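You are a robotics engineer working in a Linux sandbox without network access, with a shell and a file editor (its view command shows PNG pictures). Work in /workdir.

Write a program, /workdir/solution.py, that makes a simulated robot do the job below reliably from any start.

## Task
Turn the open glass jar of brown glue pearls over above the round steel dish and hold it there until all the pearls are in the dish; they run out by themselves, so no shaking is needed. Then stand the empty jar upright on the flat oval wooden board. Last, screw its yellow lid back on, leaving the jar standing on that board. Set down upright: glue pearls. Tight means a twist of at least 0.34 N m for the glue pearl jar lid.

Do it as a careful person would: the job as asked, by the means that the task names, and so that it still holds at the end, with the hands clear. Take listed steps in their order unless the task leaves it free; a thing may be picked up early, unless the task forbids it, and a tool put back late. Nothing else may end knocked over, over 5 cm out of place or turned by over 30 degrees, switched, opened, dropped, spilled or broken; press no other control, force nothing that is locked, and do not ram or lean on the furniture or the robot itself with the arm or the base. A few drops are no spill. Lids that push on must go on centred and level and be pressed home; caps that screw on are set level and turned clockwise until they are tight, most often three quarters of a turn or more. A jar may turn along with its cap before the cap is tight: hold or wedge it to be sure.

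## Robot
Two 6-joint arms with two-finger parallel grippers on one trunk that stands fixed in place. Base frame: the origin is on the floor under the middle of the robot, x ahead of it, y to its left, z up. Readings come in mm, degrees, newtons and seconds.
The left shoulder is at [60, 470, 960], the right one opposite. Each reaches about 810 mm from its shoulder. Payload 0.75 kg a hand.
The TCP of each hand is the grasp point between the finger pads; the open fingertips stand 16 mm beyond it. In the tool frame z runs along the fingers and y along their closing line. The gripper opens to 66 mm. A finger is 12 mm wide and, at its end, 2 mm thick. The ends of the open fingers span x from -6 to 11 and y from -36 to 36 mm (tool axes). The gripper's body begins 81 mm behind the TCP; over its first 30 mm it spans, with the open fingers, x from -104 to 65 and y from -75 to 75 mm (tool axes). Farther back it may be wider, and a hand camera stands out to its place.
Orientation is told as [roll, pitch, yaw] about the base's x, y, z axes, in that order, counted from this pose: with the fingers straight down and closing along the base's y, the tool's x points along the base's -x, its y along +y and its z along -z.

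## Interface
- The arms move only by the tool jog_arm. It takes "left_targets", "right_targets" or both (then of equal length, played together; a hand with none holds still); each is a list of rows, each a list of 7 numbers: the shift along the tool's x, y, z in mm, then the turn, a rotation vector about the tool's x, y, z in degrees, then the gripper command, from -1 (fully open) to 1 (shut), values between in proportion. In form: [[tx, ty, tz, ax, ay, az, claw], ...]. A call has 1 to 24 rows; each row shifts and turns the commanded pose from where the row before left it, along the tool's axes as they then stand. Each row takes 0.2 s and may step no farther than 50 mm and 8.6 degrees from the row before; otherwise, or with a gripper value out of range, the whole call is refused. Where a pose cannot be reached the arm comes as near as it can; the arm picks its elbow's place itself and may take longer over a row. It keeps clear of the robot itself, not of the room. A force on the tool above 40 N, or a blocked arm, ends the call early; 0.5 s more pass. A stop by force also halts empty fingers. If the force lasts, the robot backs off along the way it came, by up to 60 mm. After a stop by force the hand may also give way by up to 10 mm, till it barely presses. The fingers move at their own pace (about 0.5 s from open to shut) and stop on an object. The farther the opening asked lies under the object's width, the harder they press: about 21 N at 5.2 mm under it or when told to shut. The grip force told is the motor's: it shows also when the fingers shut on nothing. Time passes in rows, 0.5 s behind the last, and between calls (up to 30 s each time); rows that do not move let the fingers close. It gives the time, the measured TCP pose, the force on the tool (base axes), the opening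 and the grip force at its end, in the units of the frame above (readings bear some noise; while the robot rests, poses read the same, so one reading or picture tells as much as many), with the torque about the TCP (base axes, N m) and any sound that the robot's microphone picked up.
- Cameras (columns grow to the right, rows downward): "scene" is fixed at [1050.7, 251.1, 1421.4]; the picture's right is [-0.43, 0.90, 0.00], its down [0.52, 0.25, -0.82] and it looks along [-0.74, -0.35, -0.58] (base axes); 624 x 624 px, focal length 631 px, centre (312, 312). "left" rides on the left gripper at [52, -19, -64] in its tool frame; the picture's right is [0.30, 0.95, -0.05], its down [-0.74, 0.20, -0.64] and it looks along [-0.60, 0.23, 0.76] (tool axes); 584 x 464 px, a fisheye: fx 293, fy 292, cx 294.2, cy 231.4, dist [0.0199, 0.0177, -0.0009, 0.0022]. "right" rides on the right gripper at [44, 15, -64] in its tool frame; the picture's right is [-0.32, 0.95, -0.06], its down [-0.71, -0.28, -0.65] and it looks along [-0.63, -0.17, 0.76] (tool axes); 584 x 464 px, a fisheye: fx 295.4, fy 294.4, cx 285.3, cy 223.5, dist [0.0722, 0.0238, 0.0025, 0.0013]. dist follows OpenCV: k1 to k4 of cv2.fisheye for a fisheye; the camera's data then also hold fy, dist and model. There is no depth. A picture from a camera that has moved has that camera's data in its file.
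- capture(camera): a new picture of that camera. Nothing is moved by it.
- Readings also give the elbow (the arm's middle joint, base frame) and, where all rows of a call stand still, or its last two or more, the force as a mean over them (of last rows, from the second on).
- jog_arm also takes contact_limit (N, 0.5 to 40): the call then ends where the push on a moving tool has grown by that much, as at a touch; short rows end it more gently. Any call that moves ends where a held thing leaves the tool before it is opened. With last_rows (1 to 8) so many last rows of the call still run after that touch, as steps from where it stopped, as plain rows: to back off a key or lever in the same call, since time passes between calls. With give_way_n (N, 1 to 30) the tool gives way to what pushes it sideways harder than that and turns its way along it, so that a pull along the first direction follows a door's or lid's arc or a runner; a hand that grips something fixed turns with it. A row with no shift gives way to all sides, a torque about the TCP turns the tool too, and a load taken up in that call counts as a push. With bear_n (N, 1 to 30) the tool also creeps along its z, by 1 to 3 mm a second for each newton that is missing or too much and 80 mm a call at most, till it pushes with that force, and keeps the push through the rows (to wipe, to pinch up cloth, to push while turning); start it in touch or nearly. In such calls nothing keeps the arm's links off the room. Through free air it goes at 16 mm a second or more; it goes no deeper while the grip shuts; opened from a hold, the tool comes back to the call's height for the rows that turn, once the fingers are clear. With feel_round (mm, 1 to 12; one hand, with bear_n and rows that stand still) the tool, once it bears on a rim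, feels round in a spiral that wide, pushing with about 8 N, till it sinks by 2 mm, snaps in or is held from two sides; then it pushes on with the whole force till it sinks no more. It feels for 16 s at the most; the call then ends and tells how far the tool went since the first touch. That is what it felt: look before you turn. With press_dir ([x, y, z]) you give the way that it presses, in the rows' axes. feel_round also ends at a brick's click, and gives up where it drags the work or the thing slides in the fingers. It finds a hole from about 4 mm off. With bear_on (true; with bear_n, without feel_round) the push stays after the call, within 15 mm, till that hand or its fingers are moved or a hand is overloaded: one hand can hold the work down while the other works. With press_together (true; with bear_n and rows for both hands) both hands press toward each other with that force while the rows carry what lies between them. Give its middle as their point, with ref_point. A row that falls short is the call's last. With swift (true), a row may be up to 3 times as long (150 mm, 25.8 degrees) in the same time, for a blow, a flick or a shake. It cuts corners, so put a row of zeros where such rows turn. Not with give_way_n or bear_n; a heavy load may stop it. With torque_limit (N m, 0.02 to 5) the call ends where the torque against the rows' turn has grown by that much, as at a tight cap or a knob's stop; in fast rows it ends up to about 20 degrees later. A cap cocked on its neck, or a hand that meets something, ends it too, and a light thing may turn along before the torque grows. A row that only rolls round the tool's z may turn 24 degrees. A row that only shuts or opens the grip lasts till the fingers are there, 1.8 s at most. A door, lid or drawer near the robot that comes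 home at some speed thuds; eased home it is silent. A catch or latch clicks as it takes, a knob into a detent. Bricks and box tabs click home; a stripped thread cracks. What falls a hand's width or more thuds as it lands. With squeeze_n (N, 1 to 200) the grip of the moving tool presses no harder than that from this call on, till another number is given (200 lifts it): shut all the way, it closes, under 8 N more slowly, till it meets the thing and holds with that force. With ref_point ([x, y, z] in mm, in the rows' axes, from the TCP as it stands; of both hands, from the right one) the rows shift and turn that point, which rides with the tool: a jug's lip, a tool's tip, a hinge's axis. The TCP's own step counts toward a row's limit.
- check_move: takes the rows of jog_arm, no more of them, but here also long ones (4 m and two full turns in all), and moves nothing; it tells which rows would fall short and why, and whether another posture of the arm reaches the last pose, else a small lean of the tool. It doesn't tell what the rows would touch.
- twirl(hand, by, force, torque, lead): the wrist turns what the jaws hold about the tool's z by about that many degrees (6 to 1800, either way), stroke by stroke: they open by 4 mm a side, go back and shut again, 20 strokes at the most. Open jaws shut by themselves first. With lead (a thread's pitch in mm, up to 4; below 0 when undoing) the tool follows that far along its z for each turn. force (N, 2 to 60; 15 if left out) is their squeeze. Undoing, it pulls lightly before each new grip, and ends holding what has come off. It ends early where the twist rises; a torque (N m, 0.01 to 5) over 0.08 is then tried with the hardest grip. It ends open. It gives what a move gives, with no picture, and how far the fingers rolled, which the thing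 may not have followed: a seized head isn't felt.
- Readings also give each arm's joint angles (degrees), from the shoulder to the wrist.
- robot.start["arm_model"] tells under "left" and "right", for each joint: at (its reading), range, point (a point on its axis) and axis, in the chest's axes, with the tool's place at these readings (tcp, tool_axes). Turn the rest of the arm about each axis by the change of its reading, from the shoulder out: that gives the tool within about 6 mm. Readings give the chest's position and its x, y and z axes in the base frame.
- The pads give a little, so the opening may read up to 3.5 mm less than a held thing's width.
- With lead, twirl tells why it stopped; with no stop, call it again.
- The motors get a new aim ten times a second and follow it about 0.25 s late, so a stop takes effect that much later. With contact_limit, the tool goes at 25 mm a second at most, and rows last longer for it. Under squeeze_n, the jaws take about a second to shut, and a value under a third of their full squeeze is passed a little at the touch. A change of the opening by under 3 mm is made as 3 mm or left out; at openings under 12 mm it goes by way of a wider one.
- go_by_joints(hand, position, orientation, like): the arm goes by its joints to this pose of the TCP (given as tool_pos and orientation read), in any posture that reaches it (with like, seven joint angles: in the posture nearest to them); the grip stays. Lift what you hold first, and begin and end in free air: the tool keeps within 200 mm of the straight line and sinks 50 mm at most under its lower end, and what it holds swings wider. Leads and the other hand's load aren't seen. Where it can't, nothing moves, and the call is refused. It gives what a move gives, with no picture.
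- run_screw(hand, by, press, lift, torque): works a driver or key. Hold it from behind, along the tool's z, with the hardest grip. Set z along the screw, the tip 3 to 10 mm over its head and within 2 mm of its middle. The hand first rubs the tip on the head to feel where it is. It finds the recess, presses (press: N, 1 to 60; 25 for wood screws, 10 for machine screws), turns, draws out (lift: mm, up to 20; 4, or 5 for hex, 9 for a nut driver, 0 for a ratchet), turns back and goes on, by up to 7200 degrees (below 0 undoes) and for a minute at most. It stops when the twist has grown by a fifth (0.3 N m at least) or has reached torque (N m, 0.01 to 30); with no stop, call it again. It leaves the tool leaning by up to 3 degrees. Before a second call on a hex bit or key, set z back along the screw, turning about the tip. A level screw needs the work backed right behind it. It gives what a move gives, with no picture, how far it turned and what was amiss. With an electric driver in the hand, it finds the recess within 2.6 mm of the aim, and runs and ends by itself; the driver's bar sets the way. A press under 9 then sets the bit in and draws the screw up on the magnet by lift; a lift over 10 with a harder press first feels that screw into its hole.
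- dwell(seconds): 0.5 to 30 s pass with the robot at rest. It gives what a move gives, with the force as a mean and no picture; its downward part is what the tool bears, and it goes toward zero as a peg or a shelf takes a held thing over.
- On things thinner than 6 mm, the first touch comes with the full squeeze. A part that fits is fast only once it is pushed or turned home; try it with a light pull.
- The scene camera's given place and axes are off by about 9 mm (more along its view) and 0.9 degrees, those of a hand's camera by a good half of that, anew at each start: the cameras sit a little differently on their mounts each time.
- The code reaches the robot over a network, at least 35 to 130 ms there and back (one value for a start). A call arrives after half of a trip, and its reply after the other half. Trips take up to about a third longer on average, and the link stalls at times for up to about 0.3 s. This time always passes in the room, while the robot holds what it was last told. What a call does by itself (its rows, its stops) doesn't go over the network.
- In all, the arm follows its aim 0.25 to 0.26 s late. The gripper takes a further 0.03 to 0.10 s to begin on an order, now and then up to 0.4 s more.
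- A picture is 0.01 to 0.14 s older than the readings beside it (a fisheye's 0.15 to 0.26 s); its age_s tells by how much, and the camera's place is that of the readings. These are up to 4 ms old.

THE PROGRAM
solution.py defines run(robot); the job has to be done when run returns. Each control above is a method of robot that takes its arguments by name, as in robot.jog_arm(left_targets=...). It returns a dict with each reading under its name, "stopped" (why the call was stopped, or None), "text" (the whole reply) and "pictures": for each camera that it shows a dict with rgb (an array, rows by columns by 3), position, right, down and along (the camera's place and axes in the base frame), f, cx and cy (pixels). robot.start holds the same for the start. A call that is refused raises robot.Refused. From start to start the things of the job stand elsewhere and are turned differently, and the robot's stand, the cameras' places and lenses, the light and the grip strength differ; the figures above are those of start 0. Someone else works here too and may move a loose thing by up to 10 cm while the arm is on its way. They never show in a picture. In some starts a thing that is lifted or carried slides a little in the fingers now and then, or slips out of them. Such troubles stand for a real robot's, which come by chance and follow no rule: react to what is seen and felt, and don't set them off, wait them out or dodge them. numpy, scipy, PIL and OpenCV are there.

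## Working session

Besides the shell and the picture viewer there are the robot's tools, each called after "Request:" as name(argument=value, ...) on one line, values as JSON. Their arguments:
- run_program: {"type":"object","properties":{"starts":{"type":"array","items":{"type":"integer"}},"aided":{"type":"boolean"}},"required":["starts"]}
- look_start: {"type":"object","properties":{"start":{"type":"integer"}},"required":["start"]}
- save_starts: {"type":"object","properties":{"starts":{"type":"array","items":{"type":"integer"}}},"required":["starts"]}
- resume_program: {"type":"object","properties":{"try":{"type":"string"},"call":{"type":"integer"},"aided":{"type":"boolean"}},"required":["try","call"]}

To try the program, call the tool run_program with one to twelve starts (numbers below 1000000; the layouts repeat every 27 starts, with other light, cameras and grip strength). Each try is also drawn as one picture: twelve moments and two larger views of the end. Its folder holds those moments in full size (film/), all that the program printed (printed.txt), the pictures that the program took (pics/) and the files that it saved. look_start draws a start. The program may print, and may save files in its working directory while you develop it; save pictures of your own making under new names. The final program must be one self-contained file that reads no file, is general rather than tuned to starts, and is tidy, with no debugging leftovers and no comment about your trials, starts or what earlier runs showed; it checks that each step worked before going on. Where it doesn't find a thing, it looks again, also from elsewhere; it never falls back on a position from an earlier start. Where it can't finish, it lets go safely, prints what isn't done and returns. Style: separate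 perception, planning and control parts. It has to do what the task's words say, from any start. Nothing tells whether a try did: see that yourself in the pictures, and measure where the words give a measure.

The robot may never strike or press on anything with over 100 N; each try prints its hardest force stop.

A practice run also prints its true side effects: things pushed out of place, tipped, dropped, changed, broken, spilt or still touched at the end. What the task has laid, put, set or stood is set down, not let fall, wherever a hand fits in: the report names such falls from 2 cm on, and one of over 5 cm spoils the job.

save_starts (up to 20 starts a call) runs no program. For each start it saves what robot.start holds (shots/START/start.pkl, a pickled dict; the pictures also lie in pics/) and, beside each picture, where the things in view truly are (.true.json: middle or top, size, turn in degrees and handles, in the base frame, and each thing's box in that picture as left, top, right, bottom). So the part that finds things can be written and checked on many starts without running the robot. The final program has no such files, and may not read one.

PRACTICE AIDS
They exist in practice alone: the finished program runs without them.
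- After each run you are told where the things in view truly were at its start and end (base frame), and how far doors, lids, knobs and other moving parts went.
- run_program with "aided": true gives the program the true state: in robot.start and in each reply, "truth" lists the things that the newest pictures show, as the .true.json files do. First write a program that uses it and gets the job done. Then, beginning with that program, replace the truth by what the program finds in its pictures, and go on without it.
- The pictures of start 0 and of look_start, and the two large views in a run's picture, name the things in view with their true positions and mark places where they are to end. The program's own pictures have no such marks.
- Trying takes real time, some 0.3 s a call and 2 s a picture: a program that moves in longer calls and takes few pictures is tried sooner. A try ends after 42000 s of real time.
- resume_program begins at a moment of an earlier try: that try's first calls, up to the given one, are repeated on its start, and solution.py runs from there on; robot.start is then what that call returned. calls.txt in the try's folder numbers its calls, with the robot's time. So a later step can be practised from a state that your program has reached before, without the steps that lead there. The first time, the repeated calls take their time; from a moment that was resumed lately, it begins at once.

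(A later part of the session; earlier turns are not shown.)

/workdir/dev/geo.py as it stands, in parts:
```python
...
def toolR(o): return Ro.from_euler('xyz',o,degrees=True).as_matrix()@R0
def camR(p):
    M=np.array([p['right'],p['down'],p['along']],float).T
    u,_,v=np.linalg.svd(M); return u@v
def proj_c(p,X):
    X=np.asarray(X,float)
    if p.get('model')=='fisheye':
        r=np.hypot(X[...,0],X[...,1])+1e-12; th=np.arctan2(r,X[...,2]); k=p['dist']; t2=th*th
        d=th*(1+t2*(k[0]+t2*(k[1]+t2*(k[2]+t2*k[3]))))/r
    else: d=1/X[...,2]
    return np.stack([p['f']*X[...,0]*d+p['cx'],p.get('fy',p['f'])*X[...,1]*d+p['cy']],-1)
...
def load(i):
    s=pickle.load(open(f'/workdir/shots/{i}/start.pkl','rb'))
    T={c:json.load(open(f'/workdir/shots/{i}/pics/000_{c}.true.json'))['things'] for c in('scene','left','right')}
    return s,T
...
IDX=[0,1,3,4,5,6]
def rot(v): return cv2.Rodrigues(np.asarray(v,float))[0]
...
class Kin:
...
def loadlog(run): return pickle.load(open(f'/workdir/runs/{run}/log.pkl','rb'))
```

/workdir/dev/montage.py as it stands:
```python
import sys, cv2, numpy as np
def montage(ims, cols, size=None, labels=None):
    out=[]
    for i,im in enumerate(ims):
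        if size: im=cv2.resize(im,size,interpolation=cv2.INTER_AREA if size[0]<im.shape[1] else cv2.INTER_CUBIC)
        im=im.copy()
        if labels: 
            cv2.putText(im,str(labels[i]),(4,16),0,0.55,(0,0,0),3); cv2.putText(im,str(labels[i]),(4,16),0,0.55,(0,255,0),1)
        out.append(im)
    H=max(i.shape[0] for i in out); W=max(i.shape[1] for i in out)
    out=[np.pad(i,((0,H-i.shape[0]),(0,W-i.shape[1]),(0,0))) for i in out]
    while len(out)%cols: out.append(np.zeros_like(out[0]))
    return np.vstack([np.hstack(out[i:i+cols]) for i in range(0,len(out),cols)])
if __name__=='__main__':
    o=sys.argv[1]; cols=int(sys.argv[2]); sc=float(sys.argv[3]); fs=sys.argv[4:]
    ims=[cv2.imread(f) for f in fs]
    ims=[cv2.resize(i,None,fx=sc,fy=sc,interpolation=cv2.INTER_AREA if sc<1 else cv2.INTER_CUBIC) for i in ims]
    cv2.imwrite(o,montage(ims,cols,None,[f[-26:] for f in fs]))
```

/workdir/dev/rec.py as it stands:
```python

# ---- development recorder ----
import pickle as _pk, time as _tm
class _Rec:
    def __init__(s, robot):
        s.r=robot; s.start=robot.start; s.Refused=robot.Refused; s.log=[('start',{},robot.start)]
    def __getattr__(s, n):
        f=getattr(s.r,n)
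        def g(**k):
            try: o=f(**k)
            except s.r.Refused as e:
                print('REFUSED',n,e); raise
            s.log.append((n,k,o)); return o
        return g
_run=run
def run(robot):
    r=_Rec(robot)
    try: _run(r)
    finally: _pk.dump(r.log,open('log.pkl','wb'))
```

View /workdir/tmp/m.jpg

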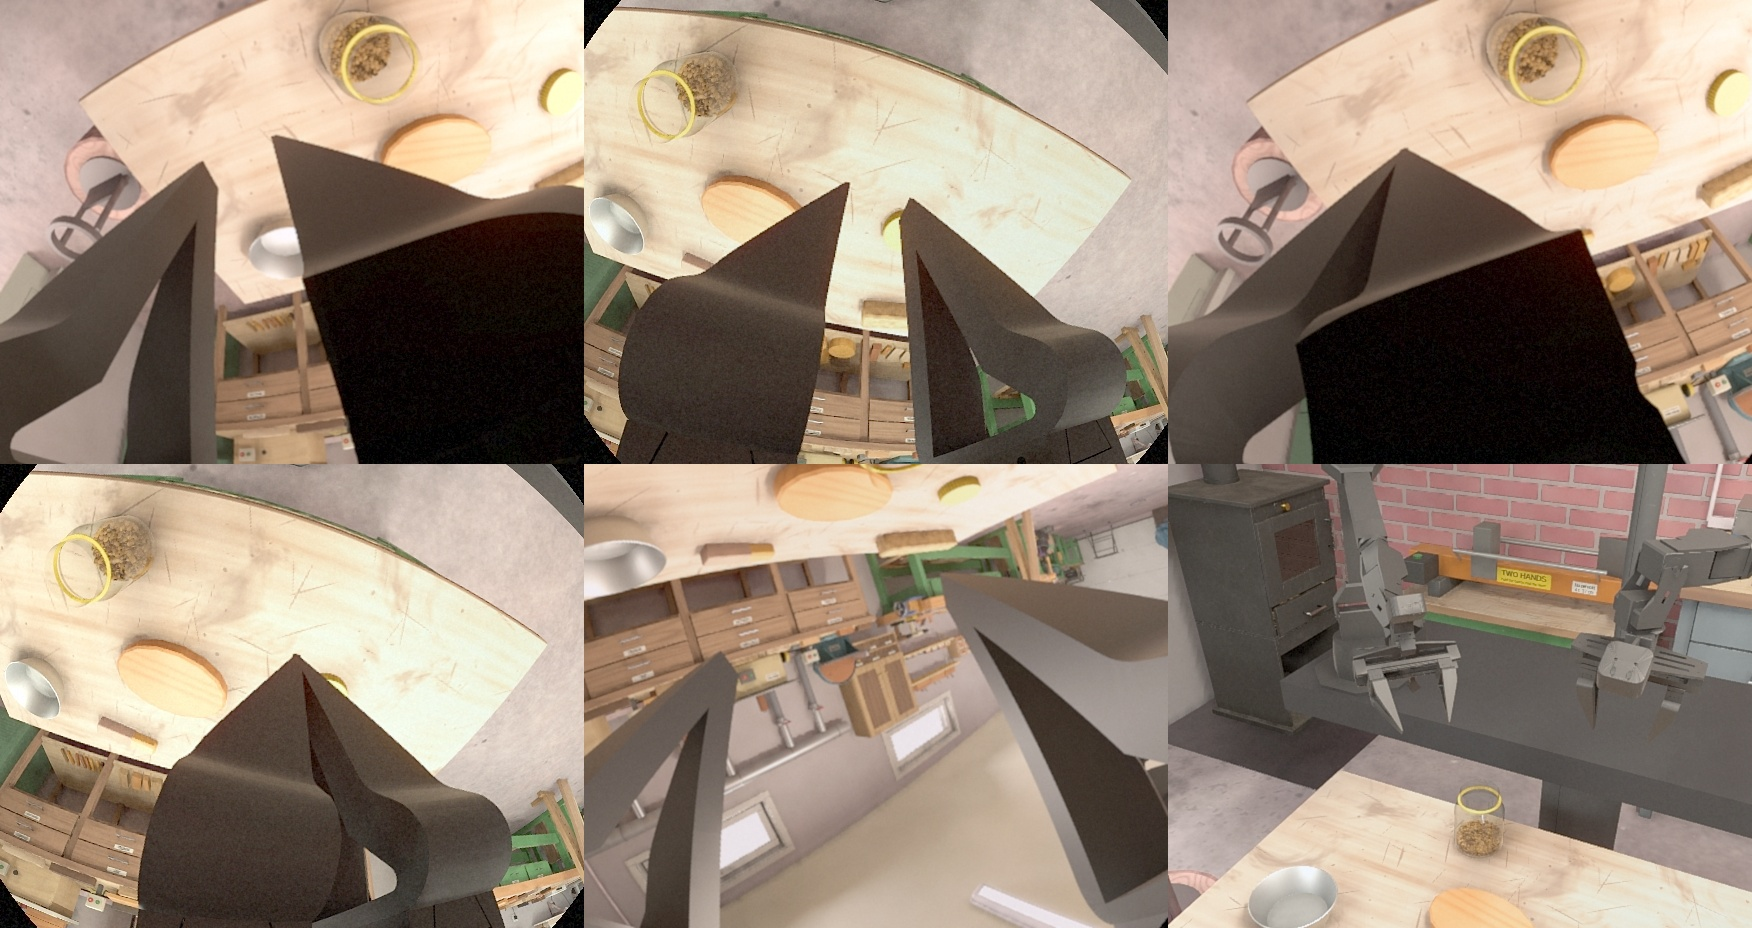

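```bash
cd /workdir/dev; cat > fing.py <<'E'
from geo import *
from montage import montage
from scipy.ndimage import map_coordinates
import itertools
D=[]
def mk(p,r,h,key):
    R=toolR(r[h+'_orientation']); t=np.array(r[h+'_tool_pos'])
    d=dict(p=p,v=[],Rc=R.T@camR(p),tc=R.T@(p['position']-t),key=key); D.append(d); return d
def add(d,p,w): d['v'].append((cv2.GaussianBlur(p['rgb'].mean(2).astype(np.float32),(0,0),0.7),w,p))
for i in range(1,40):
    s,T=load(i)
    for h in('left','right'): add(mk(s['pictures'][h],s,h,(i,h)),s['pictures'][h],66)
for run in sys.argv[1:]:
    L=loadlog(run); s=L[0][2]
    for h in('left','right'):
        d=mk(s['pictures'][h],s,h,(run,h)); seen=[]
        for n,k,r in L[1:]:
            if 't' in r: last=r
            if n=='capture' and k['camera']==h:
                w=last[h+'_opening']
                if w>35 and all(abs(w-x)>3 for x in seen): seen.append(w); add(d,r['pictures'][h],w)
def model(g,w):
    xb,xa,zt,th,xb2,xa2,ya2,yb2,y0=g
    out=[]
    for s in(-1,1):
        V=np.array([[xb2,yb2,-30],[xb,y0,zt],[xa,y0,zt],[xa,th,zt],[xa2,ya2,-20]]); V[:,1]=s*(V[:,1]+w/2)
        for a,b,n,m in((0,1,12,.04),(1,2,6,.2),(3,4,12,.06)):
            u=np.linspace(m,1-m,n)[:,None]; P=V[a]+u*(V[b]-V[a]); d=-(V[b]-V[a])*s; out.append(np.c_[P,np.tile(d/np.linalg.norm(d),(n,1))])
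    return np.vstack(out)
def pr(d,e,X): return proj_c(d['p'],(X-d['tc']-d['Rc']@e[:3])@(d['Rc']@rot(np.radians(e[3:]))))
def normals(d,e,M):
    uv=pr(d,e,M[:,:3]); t=pr(d,e,M[:,:3]+M[:,3:]*.1)-uv; t/=np.linalg.norm(t,axis=1)[:,None]
    return uv,np.c_[-t[:,1],t[:,0]]
def samp(im,uv): return map_coordinates(im,[uv[...,1],uv[...,0]],order=1,mode='nearest')
def measure(d,v,e,g,L):
    uv,n=normals(d,e,model(g,v[1])); o=np.arange(-L,L+.01,.5)
    P=samp(v[0],uv[:,None]+n[:,None]*o[None,:,None]); G=(P[:,2:]-P[:,:-2]); k=G[:,1:-1].argmax(1)+1; i=np.arange(len(k))
    a,b,c=G[i,k-1],G[i,k],G[i,k+1]; off=o[k+1]+.5*np.clip(.5*(a-c)/(a-2*b+c-1e-6),-1,1)
    return uv+n*off[:,None],n,(b>12)*1.
g=np.array([-3,8,16,1,-10,18,12,5,0.])
grid=np.array(list(itertools.product(np.arange(-10,10.1,2),np.arange(-10,10.1,2),np.arange(-18,18.1,3))))
SIG=np.array([3,3,5.5,.35,.35,.35])
for rnd in range(2):
  for d in D:
    v=d['v'][0]; M=model(g,v[1]); uv,n=normals(d,np.zeros(6),M)
    U=proj_c(d['p'],(M[None,:,:3]-d['tc'])@d['Rc']-grid[:,None]); gg=np.minimum(v[0],150)
    sc=sum((samp(gg,U+n*k)-samp(gg,U-n*k)).mean(1) for k in(3,7)); d['e']=np.r_[grid[sc.argmax()],0,0,0]
  for L in(10,5,3,2.5):
    for d in D: d['m']=[measure(d,v,d['e'],g,L) for v in d['v']]
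    def res(d,e,g): return np.concatenate([((pr(d,e,model(g,v[1])[:,:3])-q)*n).sum(1)*w/.5 for v,(q,n,w) in zip(d['v'],d['m'])]+[e/SIG])
    for it in range(3):
        H=np.eye(9)*1e-1; b=np.zeros(9); st=[]
        for d in D:
            r=res(d,d['e'],g); Je=np.array([(res(d,d['e']+1e-3*v,g)-r)/1e-3 for v in np.eye(6)]).T; Jg=np.array([(res(d,d['e'],g+1e-3*v)-r)/1e-3 for v in np.eye(9)]).T
            W=1/(1+(r/(L*.4))**2); W[-6:]=1
            A=np.linalg.inv(Je.T*W@Je); B=Je.T*W@Jg; be=Je.T*W@r
            H+=Jg.T*W@Jg-B.T@A@B; b+=Jg.T*W@r-B.T@A@be; st.append((A,B,be)); d['r']=r[:-6]*.5
        dg=-np.linalg.solve(H,b); g=g+dg
        for d,(A,B,be) in zip(D,st): d['e']=d['e']-A@(be+B@dg)
    E=np.array([d['e'] for d in D])
    print(L,g,round(np.median([np.median(abs(d['r'])) for d in D]),3),E.mean(0),E.std(0))
print('sd',np.sqrt(np.diag(np.linalg.inv(H))))
for d in D[78:]: print(d['key'],d['e'],np.percentile(abs(d['r']),[50,80,95]))
for h in('left','right'):
    P=np.array([d['tc']+d['Rc']@d['e'][:3] for d in D if d['key'][1]==h]); print(h,P.mean(0),P.std(0))
print(np.median([d['r'] for d in D[:78]],0))
E
python3 fing.py 004_start0
```

```text
10 [ -1.9    8.26  16.92   1.34 -17.89  16.05  16.86   5.15  -0.26] 0.17 [ 0.69 -0.21  1.86  0.01 -0.12  0.03] [3.12 3.32 6.29 0.26 0.55 0.25]
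5 [ -1.2    8.53  15.85   1.79 -17.8   15.78  17.2    4.32  -0.21] 0.102 [ 0.34  0.06  0.68 -0.02  0.07  0.06] [3.04 3.22 6.27 0.28 0.29 0.26]
3 [ -1.01   8.67  15.44   1.82 -17.43  15.85  17.03   4.25  -0.24] 0.088 [ 0.33  0.16  0.33 -0.02  0.08  0.07] [3.05 3.21 6.27 0.28 0.27 0.26]
2.5 [ -1.02   8.67  15.46   1.8  -17.44  15.86  17.02   4.25  -0.24] 0.084 [ 0.35  0.15  0.35 -0.02  0.07  0.07] [3.03 3.21 6.26 0.28 0.27 0.26]
10 [ -1.45   8.32  16.45   1.72 -18.39  15.66  17.47   4.47  -0.19] 0.104 [ 0.33 -0.1   1.23 -0.02  0.07  0.06] [3.04 3.23 6.28 0.29 0.27 0.26]
5 [ -1.05   8.64  15.52   1.8  -17.48  15.85  17.05   4.27  -0.21] 0.095 [ 0.33  0.15  0.34 -0.02  0.08  0.06] [3.05 3.21 6.27 0.28 0.27 0.27]
3 [ -1.02   8.66  15.46   1.81 -17.46  15.85  17.04   4.26  -0.24] 0.087 [ 0.35  0.15  0.35 -0.02  0.07  0.07] [3.03 3.21 6.26 0.28 0.27 0.27]
2.5 [ -1.01   8.67  15.44   1.8  -17.43  15.86  17.02   4.25  -0.24] 0.083 [ 0.35  0.15  0.34 -0.02  0.07  0.07] [3.04 3.21 6.26 0.28 0.26 0.26]
sd [0.44 0.44 0.53 0.15 0.56 0.39 0.3  0.11 0.07]
('004_start0', 'left') [-0.01 -2.44  0.39  0.13  0.71  0.17] [0.08 0.23 0.37]
('004_start0', 'right') [ 5.43 -2.96  8.67 -0.58  0.45 -0.26] [0.07 0.18 0.41]
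left [ 49.56 -12.23 -65.73] [4.96 5.02 5.81]
right [ 50.3   12.71 -68.03] [5.48 5.12 4.57]
[ 0.    0.    0.    0.    0.02  0.01  0.01 -0.01  0.01  0.01 -0.01 -0.03 -0.05 -0.02 -0.02  0.01  0.01  0.07 -0.   -0.    0.01  0.    0.   -0.   -0.    0.02 -0.01 -0.01  0.02 -0.01  0.    0.    0.
  0.03  0.    0.03  0.01  0.02 -0.    0.    0.   -0.06 -0.04  0.01 -0.03 -0.    0.01  0.04  0.03  0.01  0.01 -0.01  0.01 -0.    0.01  0.   -0.01  0.01 -0.02 -0.01]
```

```bash
mkdir -p /workdir/dev/x; cd /workdir/dev; cat > x/base.py <<'E'
import cv2, numpy as np
from scipy.spatial.transform import Rotation
np.set_printoptions(precision=2,suppress=True,linewidth=200)
DOWN=np.diag([-1.,1,-1])
def turn(v): return cv2.Rodrigues(np.radians(np.asarray(v,float)))[0]
def turn_vector(R): return Rotation.from_matrix(R[:3,:3]).as_rotvec(degrees=True)
def pose(p=(0,0,0),R=None):
    T=np.eye(4); T[:3,3]=p
    if R is not None: T[:3,:3]=R
    return T
inv=np.linalg.inv
def square(M):
    u,_,v=np.linalg.svd(M); return u@v
J6=[0,1,3,4,5,6]
class Chain:
    def __init__(s,start,h):
        m=start['arm_model'][h]; c=np.array(start['chest position'])
        s.q0=np.array(m['at'])[J6]; s.ax=np.array(m['axis'])[J6]; s.ax/=np.linalg.norm(s.ax,axis=1)[:,None]
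        s.pt=np.array(m['point'])[J6]+c; s.rng=np.array(m['range'])[J6]
        s.T0=pose(np.array(m['tcp'])+c,square(np.array(m['tool_axes']).T))
    def fk(s,q,jac=False):
        T=np.eye(4); A=[];P=[]
        for a,p,d in zip(s.ax,s.pt,q-s.q0):
            A.append(T[:3,:3]@a); P.append(T[:3,:3]@p+T[:3,3])
            Q=turn(a*d); T=T@pose(p-Q@p,Q)
        T=T@s.T0
        if not jac: return T
        A=np.array(A);P=np.array(P)
        return T,np.vstack([np.cross(A,T[:3,3]-P).T,A.T])
    def ik(s,G,q):
        q=np.array(q,float)
        for i in range(80):
            T,J=s.fk(q,True); J[3:]*=200
            e=np.r_[G[:3,3]-T[:3,3],200*np.radians(turn_vector(G[:3,:3]@T[:3,:3].T))]
            if np.abs(e).max()<1e-2: return q
            d=np.linalg.solve(J.T@J+4*np.eye(6),J.T@e); q+=np.degrees(d/max(1,np.abs(d).max()/.3))
        return None
    def solve(s,G):
        out=[]
        for q4 in(-100,0,100):
            q=s.ik(G,[40,0,100,q4,60,0])
            if q is None: continue
            if q[4]<0: q=q+[0,0,0,180,-2*q[4],180]
            q=(q+180)%360-180
            if np.all(q>s.rng[:,0]+3) and np.all(q<s.rng[:,1]-3): return q
class Arm:
    def __init__(s,robot,h):
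        s.robot=robot; s.h=h; s.ch=Chain(robot.start,h); s.read(robot.start); s.aim=s.T.copy(); s.claw=-1 if s.grip<3 else 1; s.bias=np.zeros(6)
    def read(s,r):
        h=s.h; s.r=r; s.T=pose(r[h+'_tool_pos'],Rotation.from_euler('xyz',r[h+'_orientation'],degrees=True).as_matrix()@DOWN)
        s.q=np.array(r[h+'_joint angles'])[J6]; s.opening=r[h+'_opening']; s.grip=r[h+'_grasp_force']
    def show(s,t=''):
        r=s.r;h=s.h; print(t,len(s.robot.log)-1,r['t'],r[h+'_tool_pos'],r[h+'_orientation'],'F',r[h+'_force'],r[h+'_torque'],'w',s.opening,s.grip,r['stopped'] or '')
    def play(s,path,**k):
        for i in range(0,len(path),24):
            rows=[]
            for G in path[i:i+24]:
                D=inv(s.aim)@G; rows.append([float(x) for x in (*D[:3,3],*turn_vector(D),s.claw)]); s.aim=G
            r=s.robot.jog_arm(**{s.h+'_targets':rows},**k); s.read(r)
            if r['stopped']: s.show('STOP'); s.aim=s.T.copy(); return False
        return True
    def line(s,G,mm=25,deg=6,**k):
        A=s.aim; v=turn_vector(A[:3,:3].T@G[:3,:3]); d=G[:3,3]-A[:3,3]
        n=int(max(1,np.ceil(np.linalg.norm(d)/mm),np.ceil(np.linalg.norm(v)/deg)))
        return s.play([pose(A[:3,3]+d*u,A[:3,:3]@turn(v*u)) for u in np.arange(1,n+1)/n],**k)
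    def joints(s,q):
        q0=s.ch.ik(s.aim,s.q); n=1
        while True:
            P=[s.ch.fk(q0+(q-q0)*u) for u in np.arange(0,n+1)/n]
            if all(np.linalg.norm(turn_vector(inv(a)@b))<7.5 and np.linalg.norm(a[:3,3]-b[:3,3])<30 for a,b in zip(P,P[1:])): break
            n+=1+n//5
        return s.play(P[1:])
    def settle(s,G,tol=1.0,n=8,gain=0.9):
        qg=s.ch.ik(G,s.q)
        for i in range(n):
            D=inv(G)@s.T
            if np.linalg.norm(D[:3,3])<tol and np.linalg.norm(turn_vector(D))<tol: break
            e=qg-s.ch.ik(s.T,s.q)
            s.play([s.ch.fk(s.ch.ik(s.aim,s.q)+gain*e)])
        print('settled',i,G[:3,3]-s.T[:3,3],turn_vector(inv(G)@s.T))
    def go(s,G,**k):
        lag=s.ch.ik(s.aim,s.q)-s.ch.ik(s.T,s.q)
        return s.line(s.ch.fk(s.ch.ik(G,s.q)+lag),**k)
    def jaws(s,c,n=2,**k):
        s.claw=c; return s.play([s.aim]*n,**k)
    def look(s): return s.robot.capture(camera=s.h)['pictures'][s.h]
def side(yaw,pitch):
    z=np.array([np.cos(np.radians(pitch)),0,-np.sin(np.radians(pitch))]); x=np.array([-z[2],0,z[0]])
    return turn([0,0,yaw])@np.array([x,np.cross(z,x),z]).T
NAMES={'glue pearl jar':'jar','screw dish':'dish','oval beech plaque':'board','glue pearl jar lid':'lid'}
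def truth(r): return {NAMES.get(o['name'],o['name']):o for o in r['truth']}
def radial(arm,p): return np.degrees(np.arctan2(p[1]-arm.ch.pt[0][1],p[0]-arm.ch.pt[0][0]))
E
cat > x/e1.py <<'E'
def run(robot):
    T=truth(robot.start); jar=np.array(T['jar']['centre']); lid=np.array(T['lid']['centre']); board=np.array(T['board']['centre']); zt=T['jar']['foot_top_z'][0]
    hs=('right','left') if jar[1]<lid[1] else ('left','right'); sg=1 if hs[0]=='right' else -1
    J,L=Arm(robot,hs[0]),Arm(robot,hs[1]); rng=np.random.default_rng(int(jar[0]))
    RL=turn([0,0,radial(L,lid)])@DOWN
    for up,back in((150,90),(70,40),(25,8)):
        G=pose(np.r_[lid[:2],zt+15+16+up]+RL[:,0]*back,RL); L.line(G); L.settle(G,n=4); L.look()
    for yaw in(-60,60):
        R=turn([0,0,yaw])@RL
        G=pose(np.r_[lid[:2],zt+200]+R[:,0]*50,R); L.line(G); L.look()
    L.jaws(-0.4); L.look(); L.jaws(-1)
    L.line(pose([350,sg*330,1050],RL))
    J.line(pose([380,-sg*200,1050],DOWN)); J.look(); J.jaws(-0.4); J.look(); J.jaws(-1)
    R=side(radial(J,jar)+sg*30,28); neck=np.r_[jar[:2],zt+92]
    J.joints(J.ch.solve(pose(neck+[0,0,140]-R[:,2]*50,R))); J.show(); print(J.q); J.look()
    for up,back in((70,30),(25,25)):
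        G=pose(neck+[0,0,up]-R[:,2]*back,R); J.line(G); J.settle(G,n=4); J.look()
    robot.capture(camera='scene')
    G=pose(neck+[0,0,100]-R[:,2]*30,R)
    for i in range(5):
        J.line(G@pose(rng.uniform(-30,30,3),turn(rng.uniform(-8,8,3)))); J.look()
E
cat x/base.py x/e1.py rec.py > ../solution.py
```

```text
(no output)
```

Request:
run_program(starts=[0,1,2,7], aided=true)

```text
start 0: the program ran to its end; ended at 54 s after 53 calls; force stops 0; side effects: none; picture: runs/005_start0/film.png
truly, at the start (base frame, mm): glue pearl jar middle [410.0, -47.0, 853.0], turned -23.0 degrees; screw dish middle [639.0, -199.0, 822.0], turned 100.0 degrees; oval beech plaque middle [561.0, 28.0, 815.0], turned 80.0 degrees; glue pearl jar lid middle [525.0, 217.0, 811.0], turned -51.0 degrees
truly, at the end (base frame, mm): glue pearl jar middle [410.0, -47.0, 853.0], turned -23.0 degrees; screw dish middle [639.0, -199.0, 822.0], turned 100.0 degrees; oval beech plaque middle [561.0, 28.0, 815.0], turned 80.0 degrees; glue pearl jar lid middle [525.0, 217.0, 811.0], turned -51.0 degrees; turner wax stick middle [703.0, -41.0, 814.0], turned 80.0 degrees; crepe rubber cleaning stick middle [682.0, 299.0, 821.0], turned 101.0 degrees
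settled 3 [ 1.04 -2.89  1.9 ] [-0.4   0.7  -0.24]
settled 1 [0.46 0.31 0.2 ] [0.3  0.2  0.05]
settled 3 [-1.53 -0.58  0.6 ] [-0.2   0.   -0.25]
 29 37.2 [404.6, -88.3, 1052.3] [-1.4, 61.4, -99.9] F [14.3, 8.5, 0.8] [-0.06, 0.1, 0.4] w 66.0 0.0 
[ 33.1   7.6 102.2  69.1  44.9  90.6]
settled 3 [-0.31  0.38  0.58] [-0.09  0.1   0.1 ]
settled 3 [-0.68 -0.17  1.24] [-0.22  0.1  -0.04]

start 1: the program ran to its end; ended at 49 s after 51 calls; force stops 0; side effects: none; picture: runs/005_start1/film.png
truly, at the start (base frame, mm): glue pearl jar middle [336.0, -169.0, 847.0], turned 7.0 degrees; screw dish middle [458.0, -232.0, 816.0], turned 113.0 degrees; oval beech plaque middle [453.0, 75.0, 809.0], turned 111.0 degrees; glue pearl jar lid middle [418.0, 257.0, 805.0], turned -52.0 degrees; turner wax stick middle [566.0, -13.0, 808.0], turned 142.0 degrees
truly, at the end (base frame, mm): glue pearl jar middle [336.0, -169.0, 847.0], turned 7.0 degrees; screw dish middle [458.0, -232.0, 816.0], turned 113.0 degrees; oval beech plaque middle [453.0, 75.0, 809.0], turned 111.0 degrees; glue pearl jar lid middle [418.0, 257.0, 805.0], turned -52.0 degrees; crepe rubber cleaning stick middle [625.0, 268.0, 815.0], turned 96.0 degrees; turner wax stick middle [566.0, -13.0, 808.0], turned 142.0 degrees
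settled 2 [ 0.56  0.03 -0.2 ] [ 0.1  -0.1  -0.26]
settled 3 [0.03 0.06 2.4 ] [-0.    0.4   0.44]
settled 3 [0.53 0.89 1.6 ] [0.1  0.2  0.14]
 30 36.2 [327.0, -210.4, 1051.7] [-1.1, 61.9, -102.7] F [12.2, 5.5, 1.5] [0.01, 0.1, 0.39] w 66.1 0.0 
[ 20.5 -16.4 129.7  71.8  52.1  81.6]
settled 1 [-0.54 -0.46  0.18] [-0.16  0.5   0.14]
settled 3 [0.12 0.85 2.94] [ 0.05 -0.39  0.57]

start 2: the program ran to its end; ended at 44 s after 47 calls; force stops 0; side effects: none; picture: runs/005_start2/film.png
truly, at the start (base frame, mm): glue pearl jar middle [436.0, -103.0, 842.0], turned -97.0 degrees; screw dish middle [477.0, -255.0, 811.0], turned -63.0 degrees; oval beech plaque middle [347.0, 20.0, 804.0], turned 92.0 degrees; glue pearl jar lid middle [459.0, 175.0, 800.0], turned 2.0 degrees; turner wax stick middle [520.0, -55.0, 803.0], turned 97.0 degrees; crepe rubber cleaning stick middle [579.0, 200.0, 810.0], turned 65.0 degrees
truly, at the end (base frame, mm): glue pearl jar middle [436.0, -103.0, 842.0], turned -97.0 degrees; screw dish middle [477.0, -255.0, 811.0], turned -63.0 degrees; oval beech plaque middle [347.0, 20.0, 804.0], turned 92.0 degrees; turner wax stick middle [520.0, -55.0, 803.0], turned 97.0 degrees; glue pearl jar lid middle [459.0, 175.0, 800.0], turned 2.0 degrees; crepe rubber cleaning stick middle [579.0, 200.0, 810.0], turned 65.0 degrees
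settled 1 [-0.44  0.24  0.7 ] [ 0.2 -0.  -0. ]
settled 1 [-0.05 -0.01 -0.2 ] [ 0.3 -0.1 -0. ]
settled 1 [-0.03  0.46  0.7 ] [ 0.3  0.2 -0. ]
 23 29.0 [426.0, -144.0, 1039.8] [-0.8, 61.1, -105.8] F [14.9, 7.4, 0.1] [-0.02, 0.08, 0.29] w 65.9 0.1 
[ 26.1   4.3 109.   72.   44.1  85.7]
settled 3 [1.93 0.5  3.78] [ 0.31 -0.6   0.43]
settled 3 [0.43 0.55 3.14] [ 0.05 -0.1   0.19]

start 7: the program ran to its end; ended at 46 s after 46 calls; force stops 0; side effects: none; picture: runs/005_start7/film.png
truly, at the start (base frame, mm): glue pearl jar middle [459.0, 80.0, 840.0], turned 87.0 degrees; screw dish middle [369.0, 245.0, 809.0], turned -12.0 degrees; oval beech plaque middle [506.0, -81.0, 802.0], turned -75.0 degrees; turner wax stick middle [344.0, 59.0, 801.0], turned -135.0 degrees; crepe rubber cleaning stick middle [416.0, -237.0, 808.0], turned -132.0 degrees; glue pearl jar lid middle [532.0, -264.0, 798.0], turned -168.0 degrees
truly, at the end (base frame, mm): glue pearl jar middle [459.0, 80.0, 840.0], turned 87.0 degrees; screw dish middle [369.0, 245.0, 809.0], turned -12.0 degrees; oval beech plaque middle [506.0, -81.0, 802.0], turned -75.0 degrees; turner wax stick middle [344.0, 59.0, 801.0], turned -135.0 degrees; crepe rubber cleaning stick middle [416.0, -237.0, 808.0], turned -132.0 degrees; glue pearl jar lid middle [532.0, -264.0, 798.0], turned -168.0 degrees
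settled 3 [-1.19  0.31 -1.2 ] [-0.   -0.1  -0.03]
settled 3 [-0.16 -0.39 -0.1 ] [0.   0.   0.07]
settled 1 [-0.83 -0.4  -0.2 ] [-0.3   0.   -0.03]
 28 34.5 [447.4, 121.0, 1037.1] [1.6, 61.4, 106.2] F [13.2, -8.0, -0.2] [0.08, 0.03, -0.33] w 66.1 0.0 
[ 27.6   9.8 102.3  71.2  43.6  88. ]
settled 1 [-0.15  0.3   0.18] [-0.07  0.4  -0.01]
settled 1 [ 0.44 -0.05 -0.26] [0.05 0.2  0.08]
```

```bash
cd /workdir/dev; cat >> geo.py <<'E'
def captures(L):
    out=[]; last=L[0][2]
    for i,(n,k,r) in enumerate(L):
        if 't' in r: last=r
        if n=='capture': out.append((i,k['camera'],r['pictures'][k['camera']],last,r.get('truth')))
    return out
E
cat > pics.py <<'E'
from geo import *
from montage import montage
# usage: cols scale run:idx,idx ...   (idx = capture number; 'all')
ims=[];lab=[]
sc=float(sys.argv[2])
for a in sys.argv[3:]:
    run,ix=a.split(':'); C=captures(loadlog(run))
    for j in (range(len(C)) if ix=='all' else map(int,ix.split(','))):
        i,c,p,r,_=C[j]; ims.append(cv2.resize(p['rgb'][-464:,:584,::-1],None,fx=sc,fy=sc,interpolation=cv2.INTER_AREA if sc<1 else cv2.INTER_CUBIC)); lab.append(f'{run} #{j} call {i}')
cv2.imwrite('../tmp/m.jpg',montage(ims,int(sys.argv[1]),None,lab))
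E
python3 pics.py 4 0.7 005_start0:0,2,9,11 005_start1:0,2,9,11 005_start2:0,2,9,11 005_start7:0,2,9,11
```

```text
(no output)
```

View /workdir/tmp/m.jpg

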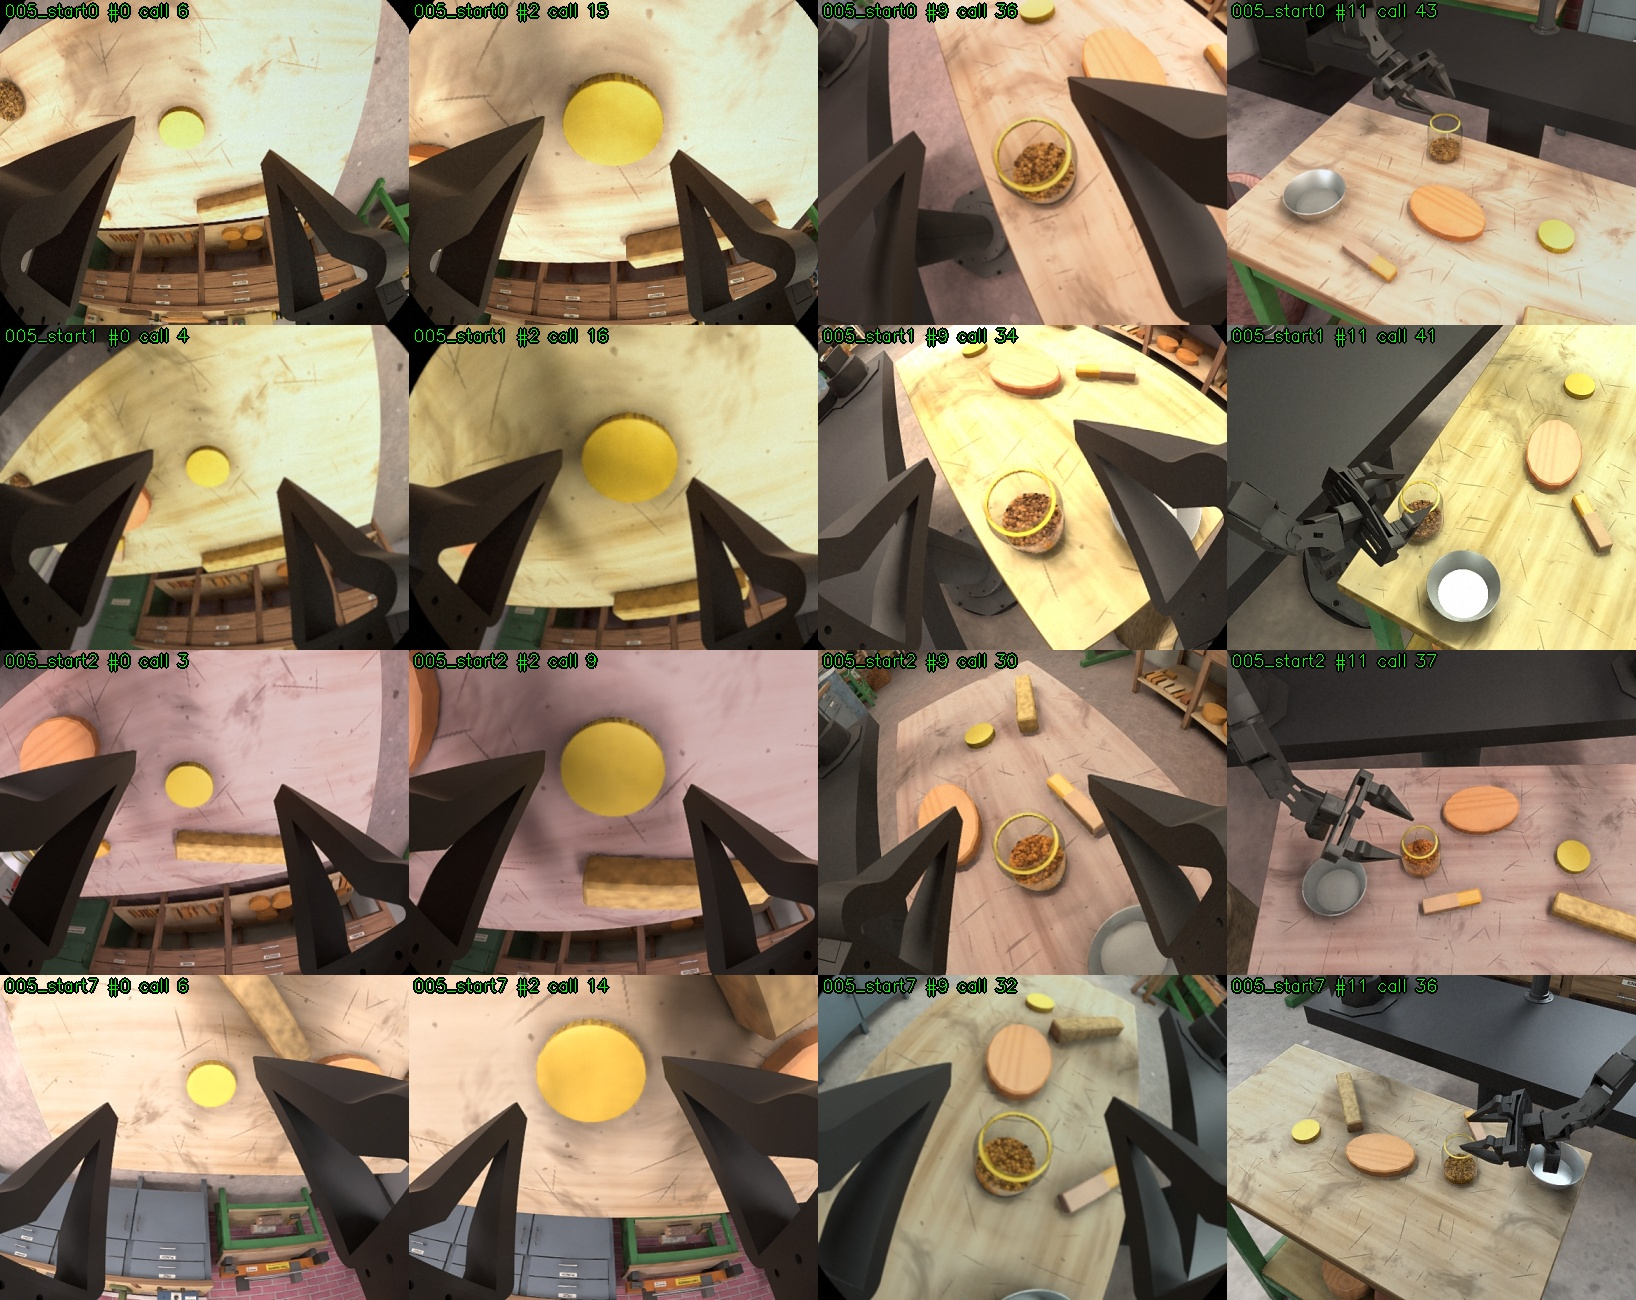

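```bash
cd /workdir/dev; cat > t5.py <<'E'
from geo import *
from montage import montage
ims=[]
for run,j,c in(('005_start0',2,(292,170)),('005_start2',2,(292,170)),('005_start2',10,(300,230)),('005_start1',10,(290,215))):
    p=captures(loadlog(run))[j][2]; r=95 if j==2 else 125
    ims.append(cv2.resize(p['rgb'][c[1]-r:c[1]+r,c[0]-r:c[0]+r,::-1],(560,560),interpolation=cv2.INTER_CUBIC))
cv2.imwrite('../tmp/m.jpg',montage(ims,2))
E
python3 t5.py
cat > t6.py <<'E'
from geo import *
for run in sys.argv[1:]:
  L=loadlog(run); s=L[0][2]
  for h in('left','right'):
    K=Kin(s,h); p=np.array(s[h+'_tool_pos']); R=toolR(s[h+'_orientation']); prev=K.ik(p,R,K.q0); out=[]
    for n,k,r in L[1:]:
        if n!='jog_arm' or h+'_targets' not in k: continue
        for row in k[h+'_targets']: p=p+R@row[:3]; R=R@rot(np.radians(row[3:6]))
        q=np.array(r[h+'_joint angles'])[IDX]; qm=K.ik(np.array(r[h+'_tool_pos']),toolR(r[h+'_orientation']),q); qc=K.ik(p,R,q)
        out.append((qm-prev,qc-qm)); prev=qm
        if run==sys.argv[1]: print(h,len(k[h+'_targets']),q.round().astype(int),out[-1][0].round(1),out[-1][1])
    d=np.array([o[0] for o in out]); l=np.array([o[1] for o in out])
    print(run,h,'+',np.array([np.median(l[d[:,j]>.3,j]) for j in range(6)]),'-',np.array([np.median(l[d[:,j]<-.3,j]) for j in range(6)]))
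E
python3 t6.py 005_start2 005_start0 005_start1 005_start7
```

```text
left 9 [36 12 92  0 77  0] [-24.9 -12.   38.5   0.3 -26.  -61.4] [-0.01 -1.24  0.29 -0.31 -0.35 -0.04]
left 1 [36 11 93  0 76  0] [-0.1 -1.1  0.3 -0.1 -0.4 -0.2] [ 0.1  -1.24  0.3  -0.48 -0.23  0.12]
left 5 [36 24 89  0 68  0] [-0.1 12.8 -4.   0.1 -8.9 -0.2] [ 0.23  0.94 -0.81 -0.33  0.07  0.36]
left 1 [36 24 88  0 68  0] [ 0.1  0.9 -0.7 -0.  -0.   0.1] [ 0.35  0.91 -0.8  -0.62  0.17  0.58]
left 3 [36 33 82  0 65  0] [ 0.1  8.6 -6.1  0.  -2.3  0.1] [ 0.06  0.75 -0.58 -0.33 -0.27  0.2 ]
left 1 [36 34 81  0 65  0] [-0.   1.  -0.9 -0.  -0.  -0. ] [ 0.14  0.43 -0.24 -0.63 -0.49  0.39]
left 10 [ 31  25  71   0  86 -65] [ -5.2  -9.  -10.    0.2  20.7 -64.8] [ 0.   -1.63 -0.72 -0.53  0.5  -0.26]
left 20 [41 24 70  0 86 64] [ 10.1  -0.6  -0.3   0.    0.4 129.4] [ 0.37 -1.07 -0.31 -0.47  0.04  0.82]
left 2 [41 24 70  0 86 65] [-0.  -0.   0.   0.  -0.   0.4] [ 0.38 -1.06 -0.32 -0.48  0.05  0.42]
left 2 [41 24 70  0 86 65] [0. 0. 0. 0. 0. 0.] [ 0.38 -1.06 -0.32 -0.48  0.05  0.42]
left 11 [ 26  -6 100   1  87 -11] [-15.9 -30.3  29.    0.2   0.5 -75.5] [ 0.34 -1.18  0.41 -0.71  0.22 -0.02]
005_start2 left + [ 0.37  0.83  0.35 -0.31  0.22  0.62] - [ 0.   -1.24 -0.65   nan -0.25 -0.04]
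right 3 [40 11 77  0 92 40] [ 0.8  9.1 -7.7  0.2 -1.8  0.9] [ 0.09  0.57 -0.39 -0.04 -0.54 -0.01]
right 2 [40 11 77  0 92 40] [ 0.1  0.1 -0.1 -0.  -0.3 -0.1] [ 0.04  0.46 -0.24  0.   -0.22  0.04]
right 2 [40 11 77  0 92 40] [ 0.   0.2 -0.2 -0.   0.2  0. ] [ 0.03  0.26 -0.02  0.01 -0.38  0.04]
right 21 [ 26   4 109  72  44  86] [-14.1  -7.1  32.1  71.9 -47.8  45.8] [ 0.01 -1.35  0.51  0.53 -0.4   0.12]
right 4 [ 28  12 114  88  40  66] [  2.    7.2   4.6  15.9  -4.5 -19.4] [ 0.1   0.82  0.41  0.78 -0.04 -0.64]
right 1 [ 28  12 114  90  40  65] [ 0.1  0.9  0.5  1.7 -0.1 -1.5] [ 0.1   0.63  0.33 -0.17 -0.02  0.24]
right 1 [ 28  12 114  89  40  65] [ 0.   0.   0.2 -0.4  0.   0.3] [ 0.09  0.49  0.07 -0.58 -0.03  0.71]
right 1 [ 28  12 114  88  40  66] [ 0.   0.  -0.  -0.7  0.   0.7] [ 0.05  0.35 -0.16 -0.31 -0.06  0.49]
right 1 [ 28  12 114  88  40  66] [ 0.  -0.  -0.  -0.3 -0.1  0.5] [-0.01  0.22 -0.37  0.21 -0.03 -0.13]
right 2 [ 28  18 115  98  40  54] [  0.4   5.4   1.   10.   -0.1 -12.7] [ 0.07  0.8   0.41  0.57  0.24 -0.57]
right 1 [ 29  18 116  99  40  53] [ 0.2  0.6  0.6  1.1  0.1 -0.9] [-0.11  0.93  0.18  0.03  0.32 -0.15]
right 1 [ 29  19 116  98  40  54] [-0.1  0.5  0.  -1.   0.3  0.8] [-0.15  0.65 -0.03  0.62  0.11 -0.6 ]
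right 1 [ 29  19 116  98  40  53] [-0.1  0.1 -0.1  0.2  0.1 -0.2] [-0.06  0.32 -0.13  0.89 -0.21 -0.79]
right 1 [ 29  19 116  99  40  53] [ 0.  -0.   0.1  0.7 -0.3 -0.7] [-0.02  0.03 -0.31  0.44 -0.26 -0.29]
right 4 [ 22  12 116  91  53  69] [-6.5 -7.2  0.2 -7.9 13.5 16.2] [-0.19 -1.46  0.26 -0.37  0.25  0.35]
right 1 [ 22  10 114  82  52  78] [-0.2 -1.7 -2.  -8.6 -1.6  8.6] [-0.12 -1.45 -0.66 -0.54 -0.19  0.49]
right 3 [ 31  10 109  87  36  74] [  9.3   0.2  -4.8   4.7 -15.4  -3.6] [ 0.42  0.22 -0.52  0.28 -0.96 -0.25]
right 3 [ 26  14 109  85  41  74] [-4.8  4.1  0.  -2.5  4.6 -0.4] [-0.15  0.56  0.44 -0.03  0.23 -0.03]
right 2 [ 26   8 111  70  37  86] [ -0.1  -6.6   1.9 -14.1  -3.8  12.3] [ 0.01 -1.49  0.41 -0.63 -0.3   0.29]
005_start2 right + [0.09 0.65 0.41 0.44 0.23 0.21] - [-0.15 -1.46 -0.52 -0.34 -0.3  -0.25]
005_start0 left + [ 0.35  0.55  0.14 -0.51 -0.09  0.23] - [ 0.03 -1.41 -0.48 -0.75 -0.4   0.1 ]
005_start0 right + [0.26 0.85 0.41 0.01 0.28 0.29] - [-0.01 -1.05 -1.5  -0.46 -0.45  0.01]
005_start1 left + [ 0.55  1.07  0.02 -0.66  0.39  0.7 ] - [ 0.31 -0.72 -0.63 -0.68  0.02  0.49]
005_start1 right + [ 0.06  0.83  0.47 -0.18 -0.13  0.42] - [ 0.01 -0.8  -0.71 -0.55 -0.68 -0.12]
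005_start7 left + [ 0.39  0.65  0.32  0.34 -0.09  0.39] - [-0.04 -1.52 -0.52 -0.82 -0.57 -0.53]
005_start7 right + [ 0.71  0.46 -0.04 -0.58 -0.03  0.99] - [ 0.03 -1.11 -0.59 -0.86  0.18  0.1 ]
numpy/_core/fromnumeric.py:3860: RuntimeWarning: Mean of empty slice.
  return _methods._mean(a, axis=axis, dtype=dtype,
numpy/_core/_methods.py:144: RuntimeWarning: invalid value encountered in scalar divide
  ret = ret.dtype.type(ret / rcount)
```

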